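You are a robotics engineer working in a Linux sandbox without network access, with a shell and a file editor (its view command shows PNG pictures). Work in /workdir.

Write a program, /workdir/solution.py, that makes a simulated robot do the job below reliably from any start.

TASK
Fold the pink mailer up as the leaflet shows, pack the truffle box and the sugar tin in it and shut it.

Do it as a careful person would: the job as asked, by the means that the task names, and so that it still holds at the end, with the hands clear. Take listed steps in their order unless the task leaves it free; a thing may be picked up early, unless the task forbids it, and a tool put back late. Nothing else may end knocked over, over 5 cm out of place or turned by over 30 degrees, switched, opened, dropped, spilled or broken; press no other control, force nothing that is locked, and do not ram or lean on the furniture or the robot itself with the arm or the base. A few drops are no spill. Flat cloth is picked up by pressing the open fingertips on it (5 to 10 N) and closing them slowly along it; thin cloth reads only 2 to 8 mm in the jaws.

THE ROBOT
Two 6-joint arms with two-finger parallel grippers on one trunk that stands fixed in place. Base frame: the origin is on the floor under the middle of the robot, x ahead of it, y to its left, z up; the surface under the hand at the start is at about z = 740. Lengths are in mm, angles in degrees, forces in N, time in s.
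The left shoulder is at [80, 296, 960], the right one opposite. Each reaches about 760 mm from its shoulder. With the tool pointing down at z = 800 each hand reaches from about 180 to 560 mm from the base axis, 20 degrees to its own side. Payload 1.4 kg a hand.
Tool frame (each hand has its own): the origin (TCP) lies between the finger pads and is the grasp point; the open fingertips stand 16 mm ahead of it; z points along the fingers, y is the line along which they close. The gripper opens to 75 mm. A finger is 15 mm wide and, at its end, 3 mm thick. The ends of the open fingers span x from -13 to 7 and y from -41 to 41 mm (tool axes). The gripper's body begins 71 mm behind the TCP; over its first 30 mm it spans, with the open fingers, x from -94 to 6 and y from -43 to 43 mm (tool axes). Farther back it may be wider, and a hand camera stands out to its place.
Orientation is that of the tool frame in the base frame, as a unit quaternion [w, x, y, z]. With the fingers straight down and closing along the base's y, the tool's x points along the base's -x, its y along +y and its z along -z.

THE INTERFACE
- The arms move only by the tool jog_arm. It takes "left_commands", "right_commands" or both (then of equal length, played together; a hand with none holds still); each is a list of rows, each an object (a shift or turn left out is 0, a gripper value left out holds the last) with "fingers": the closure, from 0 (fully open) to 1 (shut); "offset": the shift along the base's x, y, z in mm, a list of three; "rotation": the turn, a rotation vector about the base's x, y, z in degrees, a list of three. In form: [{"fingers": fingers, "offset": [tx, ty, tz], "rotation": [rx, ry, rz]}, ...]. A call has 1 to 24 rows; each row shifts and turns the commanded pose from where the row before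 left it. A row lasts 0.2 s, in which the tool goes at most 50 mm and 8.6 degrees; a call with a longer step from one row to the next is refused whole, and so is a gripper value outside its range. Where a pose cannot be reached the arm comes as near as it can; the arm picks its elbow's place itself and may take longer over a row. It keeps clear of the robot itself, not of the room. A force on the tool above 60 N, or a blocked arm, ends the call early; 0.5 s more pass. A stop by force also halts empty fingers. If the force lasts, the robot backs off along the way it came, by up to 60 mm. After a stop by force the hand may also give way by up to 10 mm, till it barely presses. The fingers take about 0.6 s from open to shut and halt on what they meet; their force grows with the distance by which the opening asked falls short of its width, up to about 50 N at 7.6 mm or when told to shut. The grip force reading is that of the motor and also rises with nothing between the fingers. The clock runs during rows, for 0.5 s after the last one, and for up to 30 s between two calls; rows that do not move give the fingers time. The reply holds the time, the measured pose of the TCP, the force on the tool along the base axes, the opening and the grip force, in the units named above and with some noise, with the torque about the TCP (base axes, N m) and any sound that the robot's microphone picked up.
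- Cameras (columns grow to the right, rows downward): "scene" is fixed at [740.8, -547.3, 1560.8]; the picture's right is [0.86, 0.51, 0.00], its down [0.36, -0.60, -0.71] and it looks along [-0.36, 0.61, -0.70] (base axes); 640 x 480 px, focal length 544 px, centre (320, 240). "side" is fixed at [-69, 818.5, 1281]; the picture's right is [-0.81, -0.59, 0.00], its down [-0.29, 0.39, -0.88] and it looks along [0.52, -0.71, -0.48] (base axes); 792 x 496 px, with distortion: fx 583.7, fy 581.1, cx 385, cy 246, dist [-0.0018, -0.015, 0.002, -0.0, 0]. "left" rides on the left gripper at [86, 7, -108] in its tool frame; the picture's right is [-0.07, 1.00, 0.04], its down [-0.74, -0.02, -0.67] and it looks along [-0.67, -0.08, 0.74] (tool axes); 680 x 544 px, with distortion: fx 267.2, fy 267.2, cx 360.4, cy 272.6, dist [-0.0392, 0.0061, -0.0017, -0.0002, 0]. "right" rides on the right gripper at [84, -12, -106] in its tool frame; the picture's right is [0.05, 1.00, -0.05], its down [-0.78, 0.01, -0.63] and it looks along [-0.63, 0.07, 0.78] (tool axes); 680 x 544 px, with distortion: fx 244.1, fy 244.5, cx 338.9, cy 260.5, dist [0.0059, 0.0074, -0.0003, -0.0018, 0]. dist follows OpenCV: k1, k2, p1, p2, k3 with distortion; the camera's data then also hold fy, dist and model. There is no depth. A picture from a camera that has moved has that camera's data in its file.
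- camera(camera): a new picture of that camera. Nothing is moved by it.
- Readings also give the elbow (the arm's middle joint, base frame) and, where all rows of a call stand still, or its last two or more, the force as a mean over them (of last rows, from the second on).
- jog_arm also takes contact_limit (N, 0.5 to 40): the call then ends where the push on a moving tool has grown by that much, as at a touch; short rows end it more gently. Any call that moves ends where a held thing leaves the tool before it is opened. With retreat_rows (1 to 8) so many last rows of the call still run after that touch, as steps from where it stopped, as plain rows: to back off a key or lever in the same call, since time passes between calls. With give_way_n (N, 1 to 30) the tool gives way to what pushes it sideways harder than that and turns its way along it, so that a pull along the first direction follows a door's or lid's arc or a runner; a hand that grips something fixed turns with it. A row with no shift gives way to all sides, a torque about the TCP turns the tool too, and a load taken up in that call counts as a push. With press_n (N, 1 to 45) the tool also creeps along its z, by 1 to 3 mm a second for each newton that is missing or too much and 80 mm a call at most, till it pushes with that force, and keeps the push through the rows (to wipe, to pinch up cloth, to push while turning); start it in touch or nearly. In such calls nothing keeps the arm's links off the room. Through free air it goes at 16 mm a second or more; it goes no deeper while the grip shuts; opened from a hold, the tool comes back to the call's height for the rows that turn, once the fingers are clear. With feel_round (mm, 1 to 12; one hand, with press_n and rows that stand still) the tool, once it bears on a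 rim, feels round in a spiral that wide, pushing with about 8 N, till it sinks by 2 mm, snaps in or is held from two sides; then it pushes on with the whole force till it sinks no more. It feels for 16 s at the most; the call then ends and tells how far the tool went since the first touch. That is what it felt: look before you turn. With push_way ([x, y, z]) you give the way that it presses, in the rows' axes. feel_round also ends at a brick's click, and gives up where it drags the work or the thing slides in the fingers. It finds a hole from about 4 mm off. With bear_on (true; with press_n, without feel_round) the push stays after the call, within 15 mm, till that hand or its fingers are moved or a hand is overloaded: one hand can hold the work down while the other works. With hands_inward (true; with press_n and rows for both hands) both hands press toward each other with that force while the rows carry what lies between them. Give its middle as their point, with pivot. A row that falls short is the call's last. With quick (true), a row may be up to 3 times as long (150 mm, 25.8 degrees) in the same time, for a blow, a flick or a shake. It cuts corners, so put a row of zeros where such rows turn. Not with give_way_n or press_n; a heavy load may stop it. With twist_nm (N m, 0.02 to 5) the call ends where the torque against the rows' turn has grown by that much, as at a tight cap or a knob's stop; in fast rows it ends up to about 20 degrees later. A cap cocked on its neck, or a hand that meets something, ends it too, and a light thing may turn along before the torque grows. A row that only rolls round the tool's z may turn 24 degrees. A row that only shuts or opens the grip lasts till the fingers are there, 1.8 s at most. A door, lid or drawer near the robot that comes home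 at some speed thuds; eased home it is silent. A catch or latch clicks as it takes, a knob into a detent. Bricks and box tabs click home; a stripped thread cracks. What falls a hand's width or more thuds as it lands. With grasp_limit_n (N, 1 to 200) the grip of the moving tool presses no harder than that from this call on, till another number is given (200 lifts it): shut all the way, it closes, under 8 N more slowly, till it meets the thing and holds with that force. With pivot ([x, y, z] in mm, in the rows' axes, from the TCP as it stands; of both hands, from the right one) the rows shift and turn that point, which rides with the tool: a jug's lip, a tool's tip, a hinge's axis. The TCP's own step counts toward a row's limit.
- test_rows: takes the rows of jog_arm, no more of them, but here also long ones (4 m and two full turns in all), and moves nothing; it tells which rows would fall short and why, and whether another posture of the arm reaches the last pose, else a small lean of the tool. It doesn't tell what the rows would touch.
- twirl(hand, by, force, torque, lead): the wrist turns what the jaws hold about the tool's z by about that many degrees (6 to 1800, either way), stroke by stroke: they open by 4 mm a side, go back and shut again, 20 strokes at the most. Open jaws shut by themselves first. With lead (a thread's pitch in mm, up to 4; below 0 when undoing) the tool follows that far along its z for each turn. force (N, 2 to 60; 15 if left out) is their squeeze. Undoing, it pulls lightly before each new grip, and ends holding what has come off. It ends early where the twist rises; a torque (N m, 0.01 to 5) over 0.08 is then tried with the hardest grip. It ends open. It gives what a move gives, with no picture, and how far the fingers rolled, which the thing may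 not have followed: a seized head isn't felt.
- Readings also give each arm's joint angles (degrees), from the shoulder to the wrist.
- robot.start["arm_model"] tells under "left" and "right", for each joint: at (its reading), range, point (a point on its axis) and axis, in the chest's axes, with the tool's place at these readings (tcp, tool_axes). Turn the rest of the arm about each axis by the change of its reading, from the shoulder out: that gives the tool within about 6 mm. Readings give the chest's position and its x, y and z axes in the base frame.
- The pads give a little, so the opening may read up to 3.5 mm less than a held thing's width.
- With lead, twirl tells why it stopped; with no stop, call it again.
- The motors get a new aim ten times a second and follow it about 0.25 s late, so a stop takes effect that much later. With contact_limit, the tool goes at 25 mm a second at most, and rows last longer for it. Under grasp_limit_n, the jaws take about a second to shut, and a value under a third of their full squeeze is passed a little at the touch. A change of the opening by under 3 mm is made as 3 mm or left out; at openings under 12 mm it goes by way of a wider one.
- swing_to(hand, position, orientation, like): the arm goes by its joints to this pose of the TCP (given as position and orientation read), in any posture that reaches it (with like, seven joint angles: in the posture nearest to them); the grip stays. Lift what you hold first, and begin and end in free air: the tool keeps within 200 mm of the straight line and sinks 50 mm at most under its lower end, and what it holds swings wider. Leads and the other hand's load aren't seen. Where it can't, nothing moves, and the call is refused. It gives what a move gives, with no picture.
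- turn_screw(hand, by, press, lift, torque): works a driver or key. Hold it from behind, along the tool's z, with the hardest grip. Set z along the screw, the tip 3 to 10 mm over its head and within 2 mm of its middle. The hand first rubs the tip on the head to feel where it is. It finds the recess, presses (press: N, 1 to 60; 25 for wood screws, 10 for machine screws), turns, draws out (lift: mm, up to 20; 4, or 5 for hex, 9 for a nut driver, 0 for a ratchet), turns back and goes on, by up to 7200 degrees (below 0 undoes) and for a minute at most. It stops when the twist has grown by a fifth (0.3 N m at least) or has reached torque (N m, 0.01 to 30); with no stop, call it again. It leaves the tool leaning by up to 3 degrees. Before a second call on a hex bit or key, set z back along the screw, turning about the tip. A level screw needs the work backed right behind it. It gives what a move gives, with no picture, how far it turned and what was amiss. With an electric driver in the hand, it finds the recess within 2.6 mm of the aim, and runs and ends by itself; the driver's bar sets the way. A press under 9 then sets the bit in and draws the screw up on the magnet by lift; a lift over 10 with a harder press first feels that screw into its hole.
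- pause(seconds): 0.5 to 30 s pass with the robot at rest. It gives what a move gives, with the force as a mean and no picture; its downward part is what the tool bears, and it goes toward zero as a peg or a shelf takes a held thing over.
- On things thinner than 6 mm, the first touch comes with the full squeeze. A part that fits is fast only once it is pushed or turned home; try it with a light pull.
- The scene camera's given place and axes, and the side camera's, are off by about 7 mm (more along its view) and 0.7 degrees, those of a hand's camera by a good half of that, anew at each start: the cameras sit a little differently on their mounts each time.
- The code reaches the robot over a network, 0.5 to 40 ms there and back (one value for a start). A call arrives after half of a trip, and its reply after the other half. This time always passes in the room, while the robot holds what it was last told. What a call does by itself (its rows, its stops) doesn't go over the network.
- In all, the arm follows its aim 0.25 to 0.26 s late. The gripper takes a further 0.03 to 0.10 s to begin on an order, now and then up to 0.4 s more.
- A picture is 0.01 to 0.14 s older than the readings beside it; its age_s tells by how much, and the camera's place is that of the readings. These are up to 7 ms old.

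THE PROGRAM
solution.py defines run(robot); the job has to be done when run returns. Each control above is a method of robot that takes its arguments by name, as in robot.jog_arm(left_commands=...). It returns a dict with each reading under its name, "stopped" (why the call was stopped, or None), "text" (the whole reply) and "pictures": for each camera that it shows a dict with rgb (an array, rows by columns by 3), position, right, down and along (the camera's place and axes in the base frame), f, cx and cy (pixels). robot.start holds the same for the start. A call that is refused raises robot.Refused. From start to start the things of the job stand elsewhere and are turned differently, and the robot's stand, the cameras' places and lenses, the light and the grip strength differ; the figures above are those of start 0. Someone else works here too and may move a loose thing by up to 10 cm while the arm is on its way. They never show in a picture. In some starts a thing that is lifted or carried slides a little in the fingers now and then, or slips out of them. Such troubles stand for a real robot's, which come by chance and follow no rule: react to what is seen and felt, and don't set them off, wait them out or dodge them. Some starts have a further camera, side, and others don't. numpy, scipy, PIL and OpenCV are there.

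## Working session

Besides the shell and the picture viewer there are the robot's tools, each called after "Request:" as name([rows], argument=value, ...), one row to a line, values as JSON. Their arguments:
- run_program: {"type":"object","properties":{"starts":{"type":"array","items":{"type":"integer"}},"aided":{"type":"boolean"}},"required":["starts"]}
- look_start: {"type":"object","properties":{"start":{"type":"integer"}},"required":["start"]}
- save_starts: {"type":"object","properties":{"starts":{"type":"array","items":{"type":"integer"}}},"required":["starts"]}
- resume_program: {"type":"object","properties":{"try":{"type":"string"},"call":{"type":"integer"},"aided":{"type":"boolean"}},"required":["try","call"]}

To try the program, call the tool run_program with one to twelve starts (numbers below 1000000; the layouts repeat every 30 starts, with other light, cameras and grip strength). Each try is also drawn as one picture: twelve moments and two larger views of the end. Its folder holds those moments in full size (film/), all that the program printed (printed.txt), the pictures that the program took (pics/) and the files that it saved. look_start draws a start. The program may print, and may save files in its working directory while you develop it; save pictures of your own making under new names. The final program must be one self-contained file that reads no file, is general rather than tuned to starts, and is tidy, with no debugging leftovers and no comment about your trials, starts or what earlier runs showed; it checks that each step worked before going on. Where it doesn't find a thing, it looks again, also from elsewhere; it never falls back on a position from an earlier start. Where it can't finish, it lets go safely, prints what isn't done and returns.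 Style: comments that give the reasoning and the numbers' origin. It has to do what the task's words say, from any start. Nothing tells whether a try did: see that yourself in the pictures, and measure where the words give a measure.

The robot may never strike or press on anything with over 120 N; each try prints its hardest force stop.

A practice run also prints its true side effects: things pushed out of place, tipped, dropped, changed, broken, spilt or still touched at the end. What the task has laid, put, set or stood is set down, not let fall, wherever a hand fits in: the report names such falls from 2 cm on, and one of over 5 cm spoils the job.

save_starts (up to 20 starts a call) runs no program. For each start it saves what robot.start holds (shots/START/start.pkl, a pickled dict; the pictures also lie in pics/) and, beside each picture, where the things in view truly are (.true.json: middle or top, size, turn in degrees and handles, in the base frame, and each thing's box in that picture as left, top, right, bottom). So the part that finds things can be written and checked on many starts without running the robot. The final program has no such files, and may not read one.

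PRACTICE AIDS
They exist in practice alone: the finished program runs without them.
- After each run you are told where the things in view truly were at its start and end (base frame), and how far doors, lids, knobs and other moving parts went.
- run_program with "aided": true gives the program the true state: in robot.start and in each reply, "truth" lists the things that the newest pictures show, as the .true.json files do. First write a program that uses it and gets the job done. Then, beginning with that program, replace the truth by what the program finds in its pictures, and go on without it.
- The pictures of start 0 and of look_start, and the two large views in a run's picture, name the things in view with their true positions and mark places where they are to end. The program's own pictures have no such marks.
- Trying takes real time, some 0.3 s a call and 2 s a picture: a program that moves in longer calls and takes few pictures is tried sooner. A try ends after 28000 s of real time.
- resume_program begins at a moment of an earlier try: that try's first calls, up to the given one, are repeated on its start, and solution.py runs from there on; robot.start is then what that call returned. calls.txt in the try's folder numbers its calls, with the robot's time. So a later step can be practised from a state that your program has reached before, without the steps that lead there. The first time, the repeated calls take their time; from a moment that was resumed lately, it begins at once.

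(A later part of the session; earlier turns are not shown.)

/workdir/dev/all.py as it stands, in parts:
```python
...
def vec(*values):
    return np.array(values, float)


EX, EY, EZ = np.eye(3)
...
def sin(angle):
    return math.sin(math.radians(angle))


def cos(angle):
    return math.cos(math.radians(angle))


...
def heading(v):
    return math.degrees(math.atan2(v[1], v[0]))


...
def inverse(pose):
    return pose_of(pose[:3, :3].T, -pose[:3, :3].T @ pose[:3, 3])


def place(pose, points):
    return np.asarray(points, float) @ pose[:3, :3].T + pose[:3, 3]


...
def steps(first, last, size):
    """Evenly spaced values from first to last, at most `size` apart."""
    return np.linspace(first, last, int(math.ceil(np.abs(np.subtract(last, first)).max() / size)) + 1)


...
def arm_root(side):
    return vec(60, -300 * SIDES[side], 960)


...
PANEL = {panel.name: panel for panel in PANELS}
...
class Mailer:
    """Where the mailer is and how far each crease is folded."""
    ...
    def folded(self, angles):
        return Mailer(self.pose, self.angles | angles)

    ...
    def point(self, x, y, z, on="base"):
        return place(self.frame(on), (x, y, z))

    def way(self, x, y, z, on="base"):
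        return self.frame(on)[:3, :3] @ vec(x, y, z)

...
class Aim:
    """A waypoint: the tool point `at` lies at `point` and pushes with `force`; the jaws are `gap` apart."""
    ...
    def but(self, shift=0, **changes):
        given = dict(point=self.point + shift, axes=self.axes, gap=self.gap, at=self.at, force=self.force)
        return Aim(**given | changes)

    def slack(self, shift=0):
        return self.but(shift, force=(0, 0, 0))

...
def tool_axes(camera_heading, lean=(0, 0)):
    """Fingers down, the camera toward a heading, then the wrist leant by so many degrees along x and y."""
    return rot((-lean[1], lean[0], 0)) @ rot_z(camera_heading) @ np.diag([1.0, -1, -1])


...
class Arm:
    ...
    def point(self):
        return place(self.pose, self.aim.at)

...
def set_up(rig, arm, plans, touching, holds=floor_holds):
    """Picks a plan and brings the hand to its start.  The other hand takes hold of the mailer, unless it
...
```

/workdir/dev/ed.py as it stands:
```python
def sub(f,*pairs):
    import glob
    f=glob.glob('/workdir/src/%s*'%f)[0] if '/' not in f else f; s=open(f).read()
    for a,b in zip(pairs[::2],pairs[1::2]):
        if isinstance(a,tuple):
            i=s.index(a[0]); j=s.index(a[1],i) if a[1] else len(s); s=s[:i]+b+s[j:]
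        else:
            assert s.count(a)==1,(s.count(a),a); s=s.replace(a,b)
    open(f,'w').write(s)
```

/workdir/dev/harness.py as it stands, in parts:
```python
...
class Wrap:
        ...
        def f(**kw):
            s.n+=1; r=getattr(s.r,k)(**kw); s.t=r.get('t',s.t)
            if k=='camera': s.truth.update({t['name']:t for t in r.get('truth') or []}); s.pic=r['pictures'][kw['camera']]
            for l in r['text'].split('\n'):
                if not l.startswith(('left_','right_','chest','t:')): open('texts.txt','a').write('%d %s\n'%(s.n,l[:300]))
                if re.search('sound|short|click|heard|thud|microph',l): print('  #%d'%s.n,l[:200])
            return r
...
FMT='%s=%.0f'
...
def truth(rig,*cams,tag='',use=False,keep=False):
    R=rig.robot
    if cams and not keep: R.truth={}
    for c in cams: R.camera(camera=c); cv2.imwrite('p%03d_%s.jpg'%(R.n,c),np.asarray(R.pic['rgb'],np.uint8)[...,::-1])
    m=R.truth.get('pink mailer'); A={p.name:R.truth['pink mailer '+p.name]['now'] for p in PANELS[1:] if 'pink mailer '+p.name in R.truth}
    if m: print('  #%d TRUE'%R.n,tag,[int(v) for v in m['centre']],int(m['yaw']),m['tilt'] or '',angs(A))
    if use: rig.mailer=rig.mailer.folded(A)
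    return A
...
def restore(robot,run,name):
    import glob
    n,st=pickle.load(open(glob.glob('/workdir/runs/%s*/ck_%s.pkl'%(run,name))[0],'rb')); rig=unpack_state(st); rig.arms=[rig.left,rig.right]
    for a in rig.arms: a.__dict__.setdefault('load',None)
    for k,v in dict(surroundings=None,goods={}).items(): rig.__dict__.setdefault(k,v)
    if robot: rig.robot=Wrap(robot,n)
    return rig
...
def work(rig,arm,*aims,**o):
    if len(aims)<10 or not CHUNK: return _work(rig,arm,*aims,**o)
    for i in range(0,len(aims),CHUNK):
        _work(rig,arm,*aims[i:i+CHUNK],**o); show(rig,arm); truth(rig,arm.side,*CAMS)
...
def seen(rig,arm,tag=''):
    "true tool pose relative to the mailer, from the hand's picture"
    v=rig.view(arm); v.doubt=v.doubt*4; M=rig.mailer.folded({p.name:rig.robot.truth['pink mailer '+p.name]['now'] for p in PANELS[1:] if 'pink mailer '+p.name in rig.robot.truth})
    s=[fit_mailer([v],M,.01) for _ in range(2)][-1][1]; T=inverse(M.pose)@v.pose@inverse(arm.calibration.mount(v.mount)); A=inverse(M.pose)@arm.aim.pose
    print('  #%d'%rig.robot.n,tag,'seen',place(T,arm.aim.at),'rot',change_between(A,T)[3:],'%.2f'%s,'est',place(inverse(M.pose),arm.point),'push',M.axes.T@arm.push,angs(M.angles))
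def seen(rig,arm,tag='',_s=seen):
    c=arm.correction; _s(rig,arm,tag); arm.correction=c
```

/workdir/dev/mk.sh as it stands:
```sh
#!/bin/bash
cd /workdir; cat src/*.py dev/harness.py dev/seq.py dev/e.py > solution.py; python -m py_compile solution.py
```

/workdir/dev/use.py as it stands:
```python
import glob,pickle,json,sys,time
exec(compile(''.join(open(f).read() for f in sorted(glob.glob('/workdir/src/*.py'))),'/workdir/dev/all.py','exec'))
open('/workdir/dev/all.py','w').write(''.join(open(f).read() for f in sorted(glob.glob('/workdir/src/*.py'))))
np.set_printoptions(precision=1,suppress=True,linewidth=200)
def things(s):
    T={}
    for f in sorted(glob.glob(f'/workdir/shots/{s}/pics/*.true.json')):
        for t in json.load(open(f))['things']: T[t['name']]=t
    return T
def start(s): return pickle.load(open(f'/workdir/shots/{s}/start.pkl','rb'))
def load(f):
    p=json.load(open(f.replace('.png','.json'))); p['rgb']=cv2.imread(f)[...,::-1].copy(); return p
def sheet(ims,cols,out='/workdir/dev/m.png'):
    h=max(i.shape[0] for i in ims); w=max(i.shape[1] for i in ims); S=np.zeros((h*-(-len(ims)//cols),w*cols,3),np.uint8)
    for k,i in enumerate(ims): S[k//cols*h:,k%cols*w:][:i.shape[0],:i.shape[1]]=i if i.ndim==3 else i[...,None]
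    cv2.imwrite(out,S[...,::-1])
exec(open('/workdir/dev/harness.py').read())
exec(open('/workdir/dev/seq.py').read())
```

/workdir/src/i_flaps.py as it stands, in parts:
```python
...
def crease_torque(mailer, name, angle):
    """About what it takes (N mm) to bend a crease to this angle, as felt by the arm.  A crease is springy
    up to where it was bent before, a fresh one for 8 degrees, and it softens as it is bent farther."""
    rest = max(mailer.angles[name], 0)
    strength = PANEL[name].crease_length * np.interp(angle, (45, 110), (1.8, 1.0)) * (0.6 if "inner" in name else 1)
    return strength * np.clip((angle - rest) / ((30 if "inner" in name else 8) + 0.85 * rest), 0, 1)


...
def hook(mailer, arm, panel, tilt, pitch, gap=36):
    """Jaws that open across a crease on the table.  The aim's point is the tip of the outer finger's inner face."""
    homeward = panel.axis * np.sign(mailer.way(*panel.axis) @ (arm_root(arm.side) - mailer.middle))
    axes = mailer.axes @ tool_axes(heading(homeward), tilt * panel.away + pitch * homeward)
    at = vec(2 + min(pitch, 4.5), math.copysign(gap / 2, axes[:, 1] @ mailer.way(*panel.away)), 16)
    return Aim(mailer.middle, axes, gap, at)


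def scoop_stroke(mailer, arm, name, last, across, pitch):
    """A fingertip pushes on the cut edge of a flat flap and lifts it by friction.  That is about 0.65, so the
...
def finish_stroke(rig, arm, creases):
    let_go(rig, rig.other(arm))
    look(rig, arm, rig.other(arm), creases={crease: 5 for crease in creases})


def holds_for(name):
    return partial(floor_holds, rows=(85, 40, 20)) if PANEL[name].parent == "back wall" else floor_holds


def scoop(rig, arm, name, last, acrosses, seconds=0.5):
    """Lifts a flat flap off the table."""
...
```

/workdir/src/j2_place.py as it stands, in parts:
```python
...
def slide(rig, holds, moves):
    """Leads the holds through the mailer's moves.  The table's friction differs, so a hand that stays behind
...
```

```bash
cd /workdir; cat dev/harness.py dev/seq.py dev/e.py dev/fake.py
```

```text
# ---- development harness (not part of the final program) ----
import pickle, os, time, traceback
np.set_printoptions(precision=1,suppress=True,linewidth=200)
SHORT={p.name:''.join(w[0] for w in p.name.split()) for p in PANELS}
class Wrap:
    def __init__(s,robot,n=0): s.r=robot; s.start=robot.start; s.n=n; s.truth={}; s.pics=[]; s.t=0
    def __getattr__(s,k):
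        def f(**kw):
            s.n+=1; r=getattr(s.r,k)(**kw); s.t=r.get('t',s.t)
            if k=='camera': s.truth.update({t['name']:t for t in r.get('truth') or []}); s.pic=r['pictures'][kw['camera']]
            for l in r['text'].split('\n'):
                if not l.startswith(('left_','right_','chest','t:')): open('texts.txt','a').write('%d %s\n'%(s.n,l[:300]))
                if re.search('sound|short|click|heard|thud|microph',l): print('  #%d'%s.n,l[:200])
            return r
        return f
QUIET=()
FMT='%s=%.0f'
def angs(d): return ' '.join(FMT%(SHORT[k],v) for k,v in d.items() if abs(v)>.7 and SHORT[k] not in QUIET)
def truth(rig,*cams,tag='',use=False,keep=False):
    R=rig.robot
    if cams and not keep: R.truth={}
    for c in cams: R.camera(camera=c); cv2.imwrite('p%03d_%s.jpg'%(R.n,c),np.asarray(R.pic['rgb'],np.uint8)[...,::-1])
    m=R.truth.get('pink mailer'); A={p.name:R.truth['pink mailer '+p.name]['now'] for p in PANELS[1:] if 'pink mailer '+p.name in R.truth}
    if m: print('  #%d TRUE'%R.n,tag,[int(v) for v in m['centre']],int(m['yaw']),m['tilt'] or '',angs(A))
    if use: rig.mailer=rig.mailer.folded(A)
    return A
def show(rig,arm,tag=''):
    M=rig.mailer; print('  #%d'%rig.robot.n,tag,arm.side[0],place(inverse(M.pose),arm.point),'err',M.axes.T@(arm.point-arm.aim.point),'push',M.axes.T@arm.push,'w',arm.gap)
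_look=look
def look(rig,*arms,**kw):
    R=rig.robot; R.truth={}; guess=rig.mailer; got=[]; v0=rig.view
    def view(arm):
        v=v0(arm); got.append(({**R.pic,'rgb':cv2.imencode('.png',np.asarray(R.pic['rgb'],np.uint8))[1]},arm.side,v.pose,v.anchor,np.packbits(v.hidden)))
        if CHEAT: rig.mailer=rig.mailer.folded({p.name:R.truth['pink mailer '+p.name]['now'] for p in PANELS[1:] if 'pink mailer '+p.name in R.truth})
        return v
    rig.view=view
    try: r=_look(rig,*arms,**kw)
    finally:
        del rig.view
        pickle.dump(dict(views=got,pose=guess.pose,angles=guess.angles,kw=kw,truth=R.truth,out=(rig.mailer.pose,rig.mailer.angles)),open('look%03d.pkl'%R.n,'wb'))
    M=rig.mailer
    if VERBOSE:
        print('  #%d look'%R.n,''.join(a.side[0] for a in arms),'%.2f'%r,M.middle[:2],'%.1f'%heading(M.axes[:,0]),angs({k:M.angles[k] for k in kw.get('creases') or {}}),'corr',*[place(a.correction@inverse(a.calibration.root),a.point)-a.point for a in arms]); truth(rig)
    return r
def pack_state(o):
    if isinstance(o,(list,tuple)): return type(o)(pack_state(x) for x in o)
    if isinstance(o,dict): return {k:pack_state(v) for k,v in o.items()}
    if type(o).__name__ in globals() and hasattr(o,'__dict__'): return {'__cls':type(o).__name__,**{k:pack_state(v) for k,v in o.__dict__.items() if k not in('robot','arms','shapes')}}
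    return o
def unpack_state(o):
    if isinstance(o,(list,tuple)): return type(o)(unpack_state(x) for x in o)
    if isinstance(o,dict):
        d={k:unpack_state(v) for k,v in o.items() if k!='__cls'}
        if '__cls' not in o: return d
        x=object.__new__(globals()[o['__cls']]); x.__dict__.update(d)
        if o['__cls']=='Aim': x.shapes={}
        if o['__cls']=='Mailer': x.__init__(x.pose,x.angles)
        return x
    return o
def save(rig,name):
    pickle.dump((rig.robot.n,pack_state(rig)),open('ck_%s.pkl'%name,'wb')); open('cks.txt','a').write('%s %d %.0f\n'%(name,rig.robot.n,rig.robot.t))
def restore(robot,run,name):
    import glob
    n,st=pickle.load(open(glob.glob('/workdir/runs/%s*/ck_%s.pkl'%(run,name))[0],'rb')); rig=unpack_state(st); rig.arms=[rig.left,rig.right]
    for a in rig.arms: a.__dict__.setdefault('load',None)
    for k,v in dict(surroundings=None,goods={}).items(): rig.__dict__.setdefault(k,v)
    if robot: rig.robot=Wrap(robot,n)
    return rig
CHEAT=False; VERBOSE=True
def debug(*a): print('  ',*[{k:v for k,v in x.items() if isinstance(v,(int,float,str))} if isinstance(x,dict) else x for x in a])
def note(*a): open('notes.txt','a').write(' '.join(str({k:v for k,v in x.items() if isinstance(v,(int,float,str))} if isinstance(x,dict) else x) for x in a)+'\n')
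def step(rig,f,*a,name=None,cams=('scene',)):
    name=name or f.__name__+''.join('_'+x.side[0] for x in a if hasattr(x,'side')); print('==',name,end=' ')
    try: f(rig,*a)
    finally: t=rig.robot.truth; truth(rig,*cams,keep=True,use=CHEAT)
    save(rig,name)
def bname(i):
    n=len(FINGER_BALLS)
    if i<FINGERS: return 'f(%d,%d)'%(FINGER_BALLS[i%n,0],FINGER_BALLS[i%n,2])
    if i<GRIPPER: return 'h(%d,%d)'%(HAND_BALLS[i-FINGERS,0],HAND_BALLS[i-FINGERS,2])
    return 'link%d'%(i-len(RADII))
def why(rig,aims,M=None,touching=(),lim=10):
    M=M or rig.mailer; out=[]; sh=[a.shape_at(b) for a,b in aims.items()]
    for (c,told,own),al,(a,aim) in zip(sh,(touching,()),aims.items()):
        s=a.side[0]; w=a.joints_for(aim); out+=[(own,s+' own %s'%np.round(w[0]+w[1]).astype(int))]
        d=(c[:,2]-RADII)[FINGERS:]-rig.table-8; out+=[(d.min(),s+' table '+bname(d.argmin()+FINGERS))]
        for p in PANELS:
            d=M.distance(c,[n for n in PANEL if n!=p.name])-RADII; d[FINGERS:]-=3; d[:FINGERS]*=2
            if p.name in [*M.lying(),*al]: d[:FINGERS]=99
            out+=[(d.min(),s+' %s %s'%(SHORT[p.name],bname(d.argmin())))]
    if len(sh)==2:
        for k in (0,1):
            d=cdist(sh[0][k],sh[1][k])-RADII-RADII[:,None]-(3,22)[k]
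            if k: d[:GRIPPER,:GRIPPER]=99
            i,j=np.unravel_index(d.argmin(),d.shape); out+=[(d.min(),'arms %s %s'%(bname(i),bname(j)))]
    return '; '.join('%.0f %s'%o for o in sorted(out)[:3] if o[0]<lim)
def whys(rig,arm,stroke,touching,hold=None,lim=8):
    last=None
    for i,(aim,st) in enumerate(stroke):
        w=why(rig,{arm:aim,**({rig.other(arm):hold} if hold else {})},st,touching,lim)
        if w and w!=last: print(' ',i,w)
        last=w
def explain(room,option):
    import sys
    f=sys._getframe(2).f_locals; print('   room %.0f'%room)
    if 'holder' not in f: return
    rig,arm=f['rig'],f['arm']
    if option is None: return
    plan,_,above,hold=option; W=[(why(rig,{arm:aim,rig.other(arm):braced(hold,aim)},st,f['touching'],6),i) for i,(aim,st) in enumerate(plan(rig.mailer))]
    W+=[(why(rig,{arm:aim,rig.other(arm):above},st,f['touching'],6),'above') for aim,st in coarse_first(plan(rig.mailer))[:2]]
    W=[(w,str(i)) for w,i in W]
    print('  ',min(((int(w.split()[0]),i,w) for w,i in W if w),default='')[1:],place(inverse(rig.mailer.pose),hold.point)[:2],rig.mailer.axes.T@hold.axes[:,2]*10)
def explain_travel(rig,arm,best,a,b):
    if best[1] is None: return print('   travel: none',a,b)
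    o=rig.other(arm); r=[rig.room(arm,x,o.aim) for x in best[1]]; i=int(np.argmin(r))
    print('   travel %s %.0f ends %.0f %.0f at %d/%d'%(arm.side[0],best[0],a,b,i,len(r)),why(rig,{arm:best[1][i],o:o.aim},None,(),max(r[i]+3,3)))
def run(robot):
    try: main(robot)
    except Exception as e: print('FAIL',repr(e),[(f.name,f.lineno) for f in traceback.extract_tb(e.__traceback__)][2:]); raise SystemExit(1)
CHUNK=0
_work=work
def work(rig,arm,*aims,**o):
    if len(aims)<10 or not CHUNK: return _work(rig,arm,*aims,**o)
    for i in range(0,len(aims),CHUNK):
        _work(rig,arm,*aims[i:i+CHUNK],**o); show(rig,arm); truth(rig,arm.side,*CAMS)
CAMS=()
_View=View.__init__
def _vi(s,p): _View(s,p); s.pic=p
View.__init__=_vi
def dump_views(name,views,**extra):
    pickle.dump(dict(views=[({**v.pic,'rgb':cv2.imencode('.png',np.asarray(v.pic['rgb'],np.uint8))[1]},getattr(v,'side',None),v.pose,v.anchor,np.packbits(v.hidden)) for v in views],**extra),open(name,'wb'))
def load_views(f):
    d=pickle.load(open(f,'rb')); V=[]
    for p,side,pose,anchor,hid in d['views']:
        v=View({**p,'rgb':cv2.imdecode(p['rgb'],1)}); v.side,v.pose,v.anchor=side,pose,anchor; v.hidden=np.unpackbits(hid)[:v.hidden.size].reshape(v.hidden.shape)
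        if side: v.doubt=vec(1.5,1.5,1.5,.35,.35,.35)
        V.append(v)
    return V,d
def seen(rig,arm,tag=''):
    "true tool pose relative to the mailer, from the hand's picture"
    v=rig.view(arm); v.doubt=v.doubt*4; M=rig.mailer.folded({p.name:rig.robot.truth['pink mailer '+p.name]['now'] for p in PANELS[1:] if 'pink mailer '+p.name in rig.robot.truth})
    s=[fit_mailer([v],M,.01) for _ in range(2)][-1][1]; T=inverse(M.pose)@v.pose@inverse(arm.calibration.mount(v.mount)); A=inverse(M.pose)@arm.aim.pose
    print('  #%d'%rig.robot.n,tag,'seen',place(T,arm.aim.at),'rot',change_between(A,T)[3:],'%.2f'%s,'est',place(inverse(M.pose),arm.point),'push',M.axes.T@arm.push,angs(M.angles))
def seen(rig,arm,tag='',_s=seen):
    c=arm.correction; _s(rig,arm,tag); arm.correction=c
CHEAT=True; VERBOSE=False
def recentre(rig):
    goal=work_place(rig,rig.mailer)
    if not is_at(rig,goal,1.7): drag_to(rig,goal)
def sequence(rig):
    L,R=rig.arms
    return [(settle_blank,),(crease_front_wall,R),(crease_back_ear,L),(crease_back_ear,R),(recentre,),(crease_front_ear,L),(crease_front_ear,R),
     (crease_side,L),(crease_side,R),(raise_side,L),(raise_side,R),(raise_back_wall,L),(slide_tray,L),(plumb_front_wall,R),(roll_side,R),(latch_side,R),(let_go,L),
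     (roll_side,L),(latch_side,L),(let_go,R),(pack,BOX),(pack,TIN),(crease_wing,R),(crease_wing,L),(crease_tuck,R),(close_lid,R)]
def sname(f,*a): return f.__name__+''.join('_'+(x.side[0] if hasattr(x,'side') else x.split()[-1]) for x in a)
def go(rig,after=None,until=None):
    S=sequence(rig); N=[sname(*s) for s in S]
    for s in S[N.index(after)+1 if after else 0:N.index(until)+1 if until else None]: step(rig,*s,name=sname(*s))
_show,_truth=show,truth
def quiet():
    global show,truth
    show=lambda *a,**k:0
    truth=lambda rig,*c,**k:_truth(rig,*c,**k) if k else 0
QUIET=('lfe','rfe'); FMT='%s=%.1f'; TILT=5; GAP=36; PUSH=0
def trial(rig,arm,pitch,push,tilt,name='front wall',across=40):
    global PUSH,TILT; PUSH=push; TILT=tilt; print('pitch',pitch,'push',push,'tilt',tilt)
    start, at_edge, *aims = set_up(rig, arm, [partial(scoop_stroke, arm=arm, name=name, last=7.5, across=across, pitch=pitch)], [name], holds_for(name))
    M=rig.mailer; behind=M.way(*PANEL[name].away); outside = at_edge.slack(5 * behind)
    work(rig, arm, start, outside.but(6 * EZ), outside.but(-1.5 * EZ), speed=12)
    floor = np.clip((arm.point - outside.point)[2] - 1.5, -4, 0) * EZ
    work(rig, arm, at_edge.but(floor, force=at_edge.force - 2.5 * EZ), speed=4, rest=2); seen(rig,arm)
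    for a in aims[:3]:
        if (a.point-arm.point)@behind>12: break
        work(rig,arm,a.but(floor),speed=12); seen(rig,arm)
    work(rig,arm,at_edge.slack(6*EZ),start); finish_stroke(rig,arm,[]); rig.mailer=rig.mailer.folded({name:0})
def main(robot):
    global explain; explain=lambda *a:0
    rig=restore(robot,'093_start19','far'); L,R=rig.arms
    for v in ((16,7,5),(0,7,5),(16,10,5),(0,10,5),(0,13,5)):
        try: trial(rig,R,*v)
        except Trouble as e: print(e)
"kinematic stand-in for the robot, to try planning offline"
from use import *
import use
class Fake:
    def __init__(s,rig): s.rig=rig; s.n=0; s.t=0; s.truth={}; s.rows=0
    def pause(s,**k): s.n+=1
    def jog_arm(s,**kw):
        s.n+=1; s.rows+=max(len(v) for k,v in kw.items() if 'commands' in k); r={'stopped':None,'text':''}
        for a in s.rig.arms:
            T=tool_pose(a.side,a.wanted); q=Rotation.from_matrix(T[:3,:3]).as_quat(); r[a.side+'_orientation']=[q[3],*q[:3]]; r[a.side+'_position']=T[:3,3]; r[a.side+'_width']=max(a.told_gap,2)
        return r
def fake(x=385,y=0,yaw=-90,angles={}):
    st={'pictures':{}}
    for h,sg in SIDES.items(): st.update({h+'_orientation':[0,0,1,0],h+'_position':[330,-340*sg,956],h+'_width':75})
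    class R: start=st
    rig=Rig(R); rig.robot=Fake(rig); rig.mailer=Mailer(pose_of(rot_z(yaw),(x,y,741.5)),angles); return rig
use.look=lambda *a,**k:1; use.show=use.truth=lambda *a,**k:None
```

```bash
cd /workdir/dev; cat > p.py <<'E'
from ed import sub
sub('i_', ('def scoop_stroke','def fold_stroke'), '''def scoop_stroke(mailer, arm, name, last, across, pitch, effort):
    """A fingertip pushes on the cut edge of a flat flap and lifts it by friction, which is about 0.65.
    Under a push of 13 N it rides up over the edge instead."""
    panel = PANEL[name]
    spot, finger = panel.spot(panel.length, across), hook(mailer, arm, panel, 5, pitch)
    push = effort * (6 + 0.8 * crease_torque(Mailer(mailer.pose), name, 30) / panel.length)
    stages = []
    for angle in np.r_[0:10:2.5, steps(10, last, 5)]:
        state = mailer.folded({name: angle})
        lean = push * np.interp(angle, (25, 60), (1, 0.7))
        force = state.way(*(crease_torque(mailer, name, angle) / panel.length * EZ - lean * panel.away), on=name)
        stages.append((finger.but(point=state.point(*spot, on=name), force=force), state))
    # The flap follows the finger back, instead of snapping.
    behind, rest = mailer.way(*panel.away), mailer.folded({name: last / 2})
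    back = [(aim.but(force=0.3 * aim.force), state) for aim, state in stages[::-2] if state.angles[name] > 0.6 * last]
    return [(stages[0][0].slack(8 * behind + 30 * EZ), mailer), *stages, *back,
            (finger.but(point=rest.point(*spot, on=name) + 10 * behind + 30 * EZ), rest)]


''', 'def scoop(rig, arm, name, last, acrosses, seconds=0.5):','def scoop(rig, arm, name, last, acrosses, seconds=0.5, effort=1):',
'last=last, across=across, pitch=pitch)\n             for pitch in (0, 8, 16)','last=last, across=across, pitch=pitch, effort=effort)\n             for pitch in (0, 8, 16)')
sub('j2',('def flat_holds','def slide('),'')
E
python p.py; cat > e.py <<'E'
QUIET=('lfe','rfe'); FMT='%s=%.1f'
def main(robot):
    rig=restore(robot,'093_start19','far'); L,R=rig.arms
    scoop(rig,R,'front wall',45,[26,50]); truth(rig)
E
./mk.sh; ls ../runs/088_start13/look*.pkl | wc -l; ls ../runs/*/look*.pkl | wc -l; cat use.py; du -sh ../runs; df -h /workdir | tail -1
```

```text
46
374
import glob,pickle,json,sys,time
exec(compile(''.join(open(f).read() for f in sorted(glob.glob('/workdir/src/*.py'))),'/workdir/dev/all.py','exec'))
open('/workdir/dev/all.py','w').write(''.join(open(f).read() for f in sorted(glob.glob('/workdir/src/*.py'))))
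np.set_printoptions(precision=1,suppress=True,linewidth=200)
def things(s):
    T={}
    for f in sorted(glob.glob(f'/workdir/shots/{s}/pics/*.true.json')):
        for t in json.load(open(f))['things']: T[t['name']]=t
    return T
def start(s): return pickle.load(open(f'/workdir/shots/{s}/start.pkl','rb'))
def load(f):
    p=json.load(open(f.replace('.png','.json'))); p['rgb']=cv2.imread(f)[...,::-1].copy(); return p
def sheet(ims,cols,out='/workdir/dev/m.png'):
    h=max(i.shape[0] for i in ims); w=max(i.shape[1] for i in ims); S=np.zeros((h*-(-len(ims)//cols),w*cols,3),np.uint8)
    for k,i in enumerate(ims): S[k//cols*h:,k%cols*w:][:i.shape[0],:i.shape[1]]=i if i.ndim==3 else i[...,None]
    cv2.imwrite(out,S[...,::-1])
exec(open('/workdir/dev/harness.py').read())
exec(open('/workdir/dev/seq.py').read())
2.3G	../runs
/dev/vda        252G  3.9G   78G   5% /
```

Request:
resume_program(try="093_start19", call=95, aided=true)

```text
start 19: the program ran to its end; ended at 194 s after 15 calls; force stops 0; side effects: none; picture: runs/095_start19/film.png
truly, at the start (base frame, mm): pink mailer middle [485.0, -52.0, 741.0], turned -122.0 degrees; truffle box middle [491.0, 223.0, 751.0], turned 176.0 degrees; pink mailer inside top [488.0, -54.0, 742.0], turned -122.0 degrees; sugar tin middle [465.0, -319.0, 749.0], turned 62.0 degrees; battery middle [258.0, -553.0, 755.0], turned -112.0 degrees; battery middle [297.0, -569.0, 755.0], turned -112.0 degrees; battery rest middle [277.0, -561.0, 747.0], turned -112.0 degrees; white globe middle [397.0, -532.0, 765.0], turned 18.0 degrees; pink mailer front wall middle [407.0, -4.0, 741.0], turned to 0.0 degrees (shut 90.0, open 0.0); white globe middle [416.0, -590.0, 765.0], turned 18.0 degrees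; pink mailer right front ear middle [346.0, -103.0, 741.0], turned to -0.0 degrees (shut 90.0, open 0.0); white globe middle [455.0, -512.0, 765.0], turned 18.0 degrees; pink mailer left front ear middle [469.0, 95.0, 741.0], turned to -0.0 degrees (shut 90.0, open 0.0); globe holder middle [436.0, -551.0, 745.0], turned -72.0 degrees; white globe middle [474.0, -570.0, 765.0], turned 18.0 degrees; pink mailer right outer wall middle [418.0, -160.0, 741.0], turned to -0.0 degrees (shut 90.0, open 0.0)
truly, at the end (base frame, mm): pink mailer middle [485.0, 10.0, 741.0], turned -86.0 degrees; truffle box middle [552.0, 293.0, 751.0], turned -154.0 degrees; pink mailer inside top [489.0, 10.0, 743.0], turned -86.0 degrees; sugar tin middle [465.0, -319.0, 749.0], turned 62.0 degrees; pink mailer left outer wall middle [476.0, 137.0, 741.0], turned to 0.0 degrees (shut 90.0, open 0.0); pink mailer front wall middle [393.0, 3.0, 741.0], turned to 0.0 degrees (shut 90.0, open 0.0); pink mailer left back ear middle [568.0, 133.0, 741.0], turned to 0.1 degrees (shut 90.0, open 0.0); pink mailer left wall top middle [473.0, 174.0, 741.0], turned to 0.1 degrees (shut 90.0, open 0.0); pink mailer back wall middle [578.0, 17.0, 741.0], turned to -0.0 degrees (shut 90.0, open 0.0); pink mailer right front ear middle [403.0, -113.0, 741.0], turned to 0.0 degrees (shut 90.0, open 0.0); pink mailer left front ear middle [386.0, 119.0, 741.0], turned to 0.0 degrees (shut 90.0, open 0.0); pink mailer left inner wall middle [471.0, 210.0, 741.0], turned to -0.0 degrees (shut 90.0, open 0.0); pink mailer left lid wing middle [661.0, 130.0, 741.0], turned to 0.0 degrees (shut 90.0, open 0.0); pink mailer right outer wall middle [495.0, -117.0, 741.0], turned to 0.0 degrees (shut 90.0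, open 0.0); pink mailer lid middle [668.0, 23.0, 741.0], turned to 0.0 degrees (shut 90.0, open 0.0); pink mailer right wall top middle [497.0, -153.0, 741.0], turned to 0.1 degrees (shut 90.0, open 0.0)
truly, parts that move: pink mailer front wall turns from 90 (shut) to 0 (open) degrees: 0 at the start, 0 to 0 on the way, 0 at the end; pink mailer right front ear turns from 90 (shut) to 0 (open) degrees: -0 at the start, -0 to -0 on the way, 0 at the end; pink mailer left front ear turns from 90 (shut) to 0 (open) degrees: -0 at the start, -0 to -0 on the way, 0 at the end; pink mailer right outer wall turns from 90 (shut) to 0 (open) degrees: -0 at the start, -0 to -0 on the way, 0 at the end; pink mailer left outer wall turns from 90 (shut) to 0 (open) degrees: -0 at the start, -0 to -0 on the way, 0 at the end; pink mailer left wall top turns from 90 (shut) to 0 (open) degrees: 0.1 at the start, 0.1 to 0.1 on the way, 0.1 at the end; pink mailer left inner wall turns from 90 (shut) to 0 (open) degrees: -0 at the start, -0 to -0 on the way, -0 at the end; pink mailer right wall top turns from 90 (shut) to 0 (open) degrees: 0.1 at the start, 0.1 to 0.1 on the way, 0.1 at the end
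  #103  r [  32.7 -122.5   -0.7] err [6.7 3.  1.5] push [-0.9  9.3 -2.9] w 36.7
  #110 TRUE  [485, 10, 741] -86
```

```bash
cd /workdir/dev
cat > e.py <<'E'
QUIET=('lfe','rfe'); FMT='%s=%.1f'
def hook2(mailer, arm, panel, tilt, pitch, skew, gap=36):
    homeward = panel.axis * np.sign(mailer.way(*panel.axis) @ (arm_root(arm.side) - mailer.middle))
    axes = mailer.axes @ tool_axes(heading(homeward*cos(skew)+panel.away*sin(skew)), tilt * panel.away + pitch * homeward)
    return Aim(mailer.middle, axes, gap, vec(-2, math.copysign(gap / 2, axes[:, 1] @ mailer.way(*panel.away)), 16))
def spin_stroke(mailer, arm, name, last, across, pitch, p0, p1, tilt):
    panel = PANEL[name]; spot=panel.spot(panel.length, across); stages=[]
    for angle in np.r_[0:10:2.5, steps(10, last, 5)]:
        state = mailer.folded({name: angle})
        finger=hook2(mailer,arm,panel,np.interp(angle,(2.5,7.5),(7,tilt)),np.interp(angle,(0,5),(0,pitch)),np.interp(angle,(4,7.5),(8,-4)))
        lean = np.interp(angle,(4,8,25,60),(p0,p1,p1,0.7*p1))
        force = state.way(*(crease_torque(mailer, name, angle) / panel.length * EZ - lean * panel.away), on=name)
        stages.append((finger.but(point=state.point(*spot, on=name), force=force), state))
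    return [(stages[0][0].slack(8 * mailer.way(*panel.away) + 30 * EZ), mailer), *stages]
def trial(rig,arm,pitch,p0,p1,tilt,name='front wall',across=30):
    print('pitch',pitch,'push',p0,p1,'tilt',tilt)
    start, at_edge, *aims = set_up(rig, arm, [partial(spin_stroke, arm=arm, name=name, last=10, across=across, pitch=pitch,p0=p0,p1=p1,tilt=tilt)], [name], holds_for(name))
    M=rig.mailer; behind=M.way(*PANEL[name].away); outside = at_edge.slack(5 * behind)
    work(rig, arm, start, outside.but(6 * EZ), outside.but(-1.5 * EZ), speed=12); seen(rig,arm)
    floor = np.clip((arm.point - outside.point)[2] - 1.5, -4, 0) * EZ
    work(rig, arm, at_edge.but(floor, force=at_edge.force - 2.5 * EZ), speed=4, rest=2); seen(rig,arm)
    for a in aims[:3]:
        if (a.point-arm.point)@behind>12: break
        work(rig,arm,a.but(floor),speed=12); seen(rig,arm)
    cv2.imwrite('q%d.png'%rig.robot.n,np.asarray(rig.robot.pic['rgb'],np.uint8)[...,::-1])
    work(rig,arm,arm.aim.slack(),arm.aim.slack(8*behind),start); finish_stroke(rig,arm,[]); rig.mailer=rig.mailer.folded({name:0})
def main(robot):
    rig=restore(robot,'093_start19','far'); L,R=rig.arms
    for v in ((35,8,11,15),(28,8,10,10),(35,7,8,20)):
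        try: trial(rig,R,*v)
        except Trouble as e: print(e)
E
./mk.sh
```

```text
(no output)
```

Request:
resume_program(try="093_start19", call=95, aided=true)

```text
start 19: the program ran to its end; ended at 223 s after 48 calls; force stops 0; side effects: none; picture: runs/096_start19/film.png
truly, at the start (base frame, mm): pink mailer middle [485.0, -52.0, 741.0], turned -122.0 degrees; truffle box middle [491.0, 223.0, 751.0], turned 176.0 degrees; pink mailer inside top [488.0, -54.0, 742.0], turned -122.0 degrees; sugar tin middle [465.0, -319.0, 749.0], turned 62.0 degrees; battery middle [258.0, -553.0, 755.0], turned -112.0 degrees; battery middle [297.0, -569.0, 755.0], turned -112.0 degrees; battery rest middle [277.0, -561.0, 747.0], turned -112.0 degrees; white globe middle [397.0, -532.0, 765.0], turned 18.0 degrees; pink mailer front wall middle [407.0, -4.0, 741.0], turned to 0.0 degrees (shut 90.0, open 0.0); white globe middle [416.0, -590.0, 765.0], turned 18.0 degrees; pink mailer right front ear middle [346.0, -103.0, 741.0], turned to -0.0 degrees (shut 90.0, open 0.0); white globe middle [455.0, -512.0, 765.0], turned 18.0 degrees; pink mailer left front ear middle [469.0, 95.0, 741.0], turned to -0.0 degrees (shut 90.0, open 0.0); globe holder middle [436.0, -551.0, 745.0], turned -72.0 degrees; white globe middle [474.0, -570.0, 765.0], turned 18.0 degrees; pink mailer right outer wall middle [418.0, -160.0, 741.0], turned to -0.0 degrees (shut 90.0, open 0.0)
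truly, at the end (base frame, mm): pink mailer middle [483.0, 11.0, 741.0], turned -87.0 degrees; truffle box middle [552.0, 293.0, 751.0], turned -154.0 degrees; pink mailer inside top [487.0, 11.0, 743.0], turned -87.0 degrees; sugar tin middle [465.0, -319.0, 749.0], turned 62.0 degrees; pink mailer front wall middle [391.0, 6.0, 741.0], turned to 0.0 degrees (shut 90.0, open 0.0); pink mailer back wall middle [575.0, 15.0, 741.0], turned to -0.0 degrees (shut 90.0, open 0.0); pink mailer left outer wall middle [477.0, 138.0, 741.0], turned to 0.1 degrees (shut 90.0, open 0.0); pink mailer left back ear middle [568.0, 131.0, 741.0], turned to 0.1 degrees (shut 90.0, open 0.0); pink mailer right front ear middle [397.0, -110.0, 741.0], turned to 0.1 degrees (shut 90.0, open 0.0); pink mailer left wall top middle [475.0, 174.0, 741.0], turned to 0.1 degrees (shut 90.0, open 0.0); pink mailer left front ear middle [386.0, 123.0, 741.0], turned to 0.1 degrees (shut 90.0, open 0.0); pink mailer left inner wall middle [473.0, 211.0, 741.0], turned to 0.0 degrees (shut 90.0, open 0.0); pink mailer right outer wall middle [489.0, -116.0, 741.0], turned to 0.0 degrees (shut 90.0, open 0.0); pink mailer lid middle [666.0, 20.0, 741.0], turned to 0.0 degrees (shut 90.0, open 0.0); pink mailer left lid wing middle [661.0, 126.0, 741.0], turned to 0.0 degrees (shut 90.0, open 0.0); pink mailer right wall top middle [491.0, -153.0, 741.0], turned to 0.0 degrees (shut 90.0, open 0.0)
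truly, parts that move: pink mailer front wall turns from 90 (shut) to 0 (open) degrees: 0 at the start, 0 to 2.6 on the way, 0 at the end; pink mailer right front ear turns from 90 (shut) to 0 (open) degrees: -0 at the start, -0 to 0.1 on the way, 0.1 at the end; pink mailer left front ear turns from 90 (shut) to 0 (open) degrees: -0 at the start, -0 to 0.1 on the way, 0.1 at the end; pink mailer right outer wall turns from 90 (shut) to 0 (open) degrees: -0 at the start, -0 to -0 on the way, 0 at the end; pink mailer right back ear turns from 90 (shut) to 0 (open) degrees: 0.2 at the start, 0.1 to 0.2 on the way, 0.1 at the end; pink mailer left back ear turns from 90 (shut) to 0 (open) degrees: 0.1 at the start, 0.1 to 0.1 on the way, 0.1 at the end; pink mailer left outer wall turns from 90 (shut) to 0 (open) degrees: -0 at the start, -0 to 0.1 on the way, 0.1 at the end; pink mailer right wall top turns from 90 (shut) to 0 (open) degrees: 0.1 at the start, 0 to 0.1 on the way, 0 at the end
pitch 35 push 8 11 tilt 15
   room 1
   ('1', '1 arms link-1 link-9') [-45.  33.] [ 6.2 -1.5 -7.7]
  #103  seen [  31.6 -129.1   -1.1] rot [-0.2  0.5 -0.3] 0.92 est [  31.1 -130.    -0.1] push [-0.2  0.1 -1.2] 
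  #105  seen [  31.6 -125.4   -1. ] rot [ 0.8 -0.4  0.2] 0.87 est [  34.9 -127.3    0. ] push [-0.6  7.9 -3.2] 
  #107  seen [  24.5 -102.4    5. ] rot [ 0.1  0.2 -1.9] 0.24 est [ 24.7 -97.5  11.4] push [-0.2  5.  -0.2] 
pitch 28 push 8 10 tilt 10
  #118  seen [  31.7 -132.3   -4.4] rot [0.1 0.7 0.2] 0.91 est [  32.3 -133.2    0.1] push [-0.2  0.2 -0.8] 
  #120  seen [  30.3 -125.3   -2.4] rot [ 0.8 -0.1  0.3] 0.90 est [  33.9 -127.3    0.1] push [-0.6  8.  -3.6] 
  #122  seen [  30.3 -125.5    1. ] rot [ 1.  -0.6 -0.3] 0.93 est [  35.1 -127.5    1.9] push [-0.9  7.9  0.6] fw=2.6
  #124  seen [  6.1 -48.3  50.4] rot [16.1  5.  -5.1] 0.88 est [  9.4 -50.5  50.7] push [-1.1  2.2 -3.6] 
pitch 35 push 7 8 tilt 20
  #135  seen [  30.9 -129.7   -0.1] rot [-0.4  0.6 -0. ] 0.91 est [  30.9 -129.9    0.4] push [-0.2  0.1 -1.2] 
  #137  seen [  29.6 -125.4   -1. ] rot [0.3 0.5 0.3] 0.87 est [  32.4 -127.2    0.2] push [-0.3  7.  -3.1] 
  #139  seen [ 16.1 -90.4  16.7] rot [ 7.7  2.3 -1.7] 0.81 est [ 19.3 -82.   20.5] push [ 0.4  2.2 -0.5]
```

```bash
cd /workdir/runs; for r in 091* 092* 093* 094*; do echo $r; grep -E 'seen|pitch|tilt' $r/printed.txt | sed -E 's/rot \[[^]]*\] //; s/est \[[^]]*\] //; s/ +/ /g' | head -30; done
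```

```text
091_start4
091_start5
092_start19
093_start19
 #104 above seen [ 28.4 -130.1 2.6] 0.93 push [-0.2 -0.2 -0. ] 
 #106 down seen [ 28.2 -129.4 -1.9] 0.95 push [-0.5 0. -1.3] 
 #108 2 seen [ 26.2 -125.6 -3. ] 0.91 push [-0.6 1.8 -0.8] 
 #110 5 seen [ 26.3 -124.9 -3.4] 0.90 push [-0.5 4.8 -1.2] 
 #112 9 seen [ 26.1 -125.2 -3.3] 0.92 push [-0.6 9. -2.1] 
 #114 13 seen [ 26.6 -124.7 -2.8] 0.92 push [-0.6 13.2 -2.9] 
 #116 up 0 seen [ 25.7 -124.3 -2. ] 0.91 push [-1.1 12.9 -1.1] 
 #118 up 1.5 seen [ 4.7 -76.2 17.7] 0.85 push [-0.9 6.1 0. ] 
094_start19
pitch 16 push 7 tilt 5
pitch 0 push 7 tilt 5
 #104 seen [ 39. -125.1 -4.7] 0.81 push [-0.6 6.3 -1.9] 
 #106 seen [ 39.3 -125.1 -0.7] 0.83 push [-1.1 6.3 1.2] fw=3.4
 #108 seen [ 33. -105.6 14. ] 0.80 push [-0.4 1.9 1.5] 
pitch 16 push 10 tilt 5
 #120 seen [ 38. -124.8 -1.5] 0.90 push [-0.2 9.9 -2.3] 
 #122 seen [ 37.8 -124.8 0.6] 0.93 push [-0.6 10.1 0.6] fw=1.9
 #124 seen [ 37.9 -124.4 3.1] 0.90 push [-0.7 10.1 1.7] fw=4.5
 #126 seen [ 38.1 -123.4 10.8] 0.90 push [-1.7 11.2 -0.6] fw=11.0
pitch 0 push 10 tilt 5
 #138 seen [ 38.7 -124.8 -3.2] 0.88 push [-0.5 9.7 -2.5] 
 #140 seen [ 38.8 -124.7 0.4] 0.88 push [-1. 9.7 0.6] fw=2.5
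 #142 seen [ 38.7 -124. 6.7] 0.83 push [-1.2 10. 0.6] fw=7.3
 #144 seen [ 38.9 -123.7 10. ] 0.84 push [-1.3 10.2 1.6] fw=10.4
pitch 0 push 13 tilt 5
```

```bash
cd /workdir/dev
cat > e.py <<'E'
QUIET=('lfe','rfe'); FMT='%s=%.1f'
def trial(rig,arm,tilt,pitch,push,gap=36,across=40,top=7.6,name='front wall'):
    M=rig.mailer; panel=PANEL[name]; behind=M.way(*panel.away); f=hook(M,arm,panel,tilt,pitch,gap); spot=panel.spot(panel.length,across)
    at_edge=f.but(point=M.point(*spot),force=-push*behind); outside=at_edge.slack(7*behind)
    work(rig, arm, outside.but(12*EZ), outside.but(6 * EZ), outside.but(-2 * EZ), speed=12)
    floor = np.clip((arm.point - outside.point)[2] - 1.5, -4, 0) * EZ
    work(rig, arm, at_edge.but(floor, force=at_edge.force - 2.5 * EZ), speed=4, rest=2); p0=arm.point; out=[]
    found = floor + behind * np.clip((arm.point - at_edge.point) @ behind, -5, 3)
    for angle in np.arange(0,top,1.25):
        st=M.folded({name:angle}); a=f.but(point=st.point(*spot,on=name)+found,force=st.way(*(crease_torque(M,name,angle)/panel.length*EZ-push*panel.away),on=name))
        work(rig,arm,a,speed=12); d=arm.point-p0
        if d@behind<-6: out.append('slip'); break
        out.append('%.1f'%d[2])
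        if d[2]>9: break
    print('t',tilt,'p',pitch,'F',push,'g',gap,place(inverse(M.pose),p0),*out)
    work(rig,arm,arm.aim.slack(5*EZ),outside.but(15*EZ))
def main(robot):
    rig=restore(robot,'093_start19','far'); L,R=rig.arms; name='front wall'
    set_up(rig, R, [partial(scoop_stroke, arm=R, name=name, last=10, across=40, pitch=0,effort=1.3)], [name], partial(floor_holds,rows=(33,)))
    for tilt in (5,12,22,32):
        for pitch in (0,8,20): trial(rig,R,tilt,pitch,5)
    trial(rig,R,5,8,5,70); trial(rig,R,3,8,5,75)
    for tilt,pitch in ((5,0),(5,12),(12,0),(12,12),(22,12)): trial(rig,R,tilt,pitch,14,60,top=4)
    truth(rig,'right')
E
./mk.sh
```

```text
(no output)
```

Request:
resume_program(try="093_start19", call=95, aided=true)

```text
start 19: the program crashed; ended at 165 s after 0 calls; force stops 0; side effects: none; picture: runs/097_start19/film.png
truly, at the start (base frame, mm): pink mailer middle [485.0, -52.0, 741.0], turned -122.0 degrees; truffle box middle [491.0, 223.0, 751.0], turned 176.0 degrees; pink mailer inside top [488.0, -54.0, 742.0], turned -122.0 degrees; sugar tin middle [465.0, -319.0, 749.0], turned 62.0 degrees; battery middle [258.0, -553.0, 755.0], turned -112.0 degrees; battery middle [297.0, -569.0, 755.0], turned -112.0 degrees; battery rest middle [277.0, -561.0, 747.0], turned -112.0 degrees; white globe middle [397.0, -532.0, 765.0], turned 18.0 degrees; pink mailer front wall middle [407.0, -4.0, 741.0], turned to 0.0 degrees (shut 90.0, open 0.0); white globe middle [416.0, -590.0, 765.0], turned 18.0 degrees; pink mailer right front ear middle [346.0, -103.0, 741.0], turned to -0.0 degrees (shut 90.0, open 0.0); white globe middle [455.0, -512.0, 765.0], turned 18.0 degrees; pink mailer left front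 ear middle [469.0, 95.0, 741.0], turned to -0.0 degrees (shut 90.0, open 0.0); globe holder middle [436.0, -551.0, 745.0], turned -72.0 degrees; white globe middle [474.0, -570.0, 765.0], turned 18.0 degrees; pink mailer right outer wall middle [418.0, -160.0, 741.0], turned to -0.0 degrees (shut 90.0, open 0.0)
truly, at the end (base frame, mm): pink mailer middle [478.0, 12.0, 741.0], turned -90.0 degrees; truffle box middle [552.0, 293.0, 751.0], turned -154.0 degrees; pink mailer inside top [482.0, 12.0, 743.0], turned -90.0 degrees; sugar tin middle [465.0, -319.0, 749.0], turned 62.0 degrees; pink mailer right back ear middle [570.0, -104.0, 741.0], turned to 0.2 degrees (shut 90.0, open 0.0); pink mailer left back ear middle [569.0, 128.0, 741.0], turned to 0.1 degrees (shut 90.0, open 0.0); pink mailer right outer wall middle [479.0, -115.0, 741.0], turned to -0.0 degrees (shut 90.0, open 0.0); pink mailer left outer wall middle [478.0, 139.0, 741.0], turned to -0.0 degrees (shut 90.0, open 0.0); pink mailer right wall top middle [479.0, -152.0, 741.0], turned to 0.1 degrees (shut 90.0, open 0.0); pink mailer left wall top middle [478.0, 175.0, 741.0], turned to 0.1 degrees (shut 90.0, open 0.0); pink mailer right lid wing middle [663.0, -95.0, 741.0], turned to 0.0 degrees (shut 90.0, open 0.0); pink mailer left lid wing middle [662.0, 119.0, 741.0], turned to 0.0 degrees (shut 90.0, open 0.0); pink mailer left inner wall middle [478.0, 212.0, 741.0], turned to -0.0 degrees (shut 90.0, open 0.0); pink mailer right inner wall middle [479.0, -189.0, 741.0], turned to -0.0 degrees (shut 90.0, open 0.0); pink mailer back wall middle [571.0, 12.0, 741.0], turned to -0.0 degrees (shut 90.0, open 0.0); pink mailer lid middle [662.0, 12.0, 741.0], turned to 0.0 degrees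 (shut 90.0, open 0.0)
truly, parts that move: pink mailer front wall turns from 90 (shut) to 0 (open) degrees: 0 at the start, 0 to 0 on the way, 0 at the end; pink mailer right front ear turns from 90 (shut) to 0 (open) degrees: -0 at the start, -0 to -0 on the way, -0 at the end; pink mailer left front ear turns from 90 (shut) to 0 (open) degrees: -0 at the start, -0 to -0 on the way, -0 at the end; pink mailer right outer wall turns from 90 (shut) to 0 (open) degrees: -0 at the start, -0 to -0 on the way, -0 at the end; pink mailer right back ear turns from 90 (shut) to 0 (open) degrees: 0.2 at the start, 0.2 to 0.2 on the way, 0.2 at the end; pink mailer left back ear turns from 90 (shut) to 0 (open) degrees: 0.1 at the start, 0.1 to 0.1 on the way, 0.1 at the end; pink mailer left outer wall turns from 90 (shut) to 0 (open) degrees: -0 at the start, -0 to -0 on the way, -0 at the end; pink mailer right wall top turns from 90 (shut) to 0 (open) degrees: 0.1 at the start, 0.1 to 0.1 on the way, 0.1 at the end
   room -23
   ('2', '-23 arms f(-82,-58) link-6') [-20.  33.] [ 6.2 -1.8 -7.7]
FAIL Trouble('the hands find no room') [('set_up', 1200), ('choose', 1124)]
```

```bash
cd /workdir/dev; sed -i 's/pitch=0,effort=1.3)\], \[name\], partial(floor_holds,rows=(33,)))/pitch=0,effort=1.0)], [name])/' e.py; ./mk.sh
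```

```text
(no output)
```

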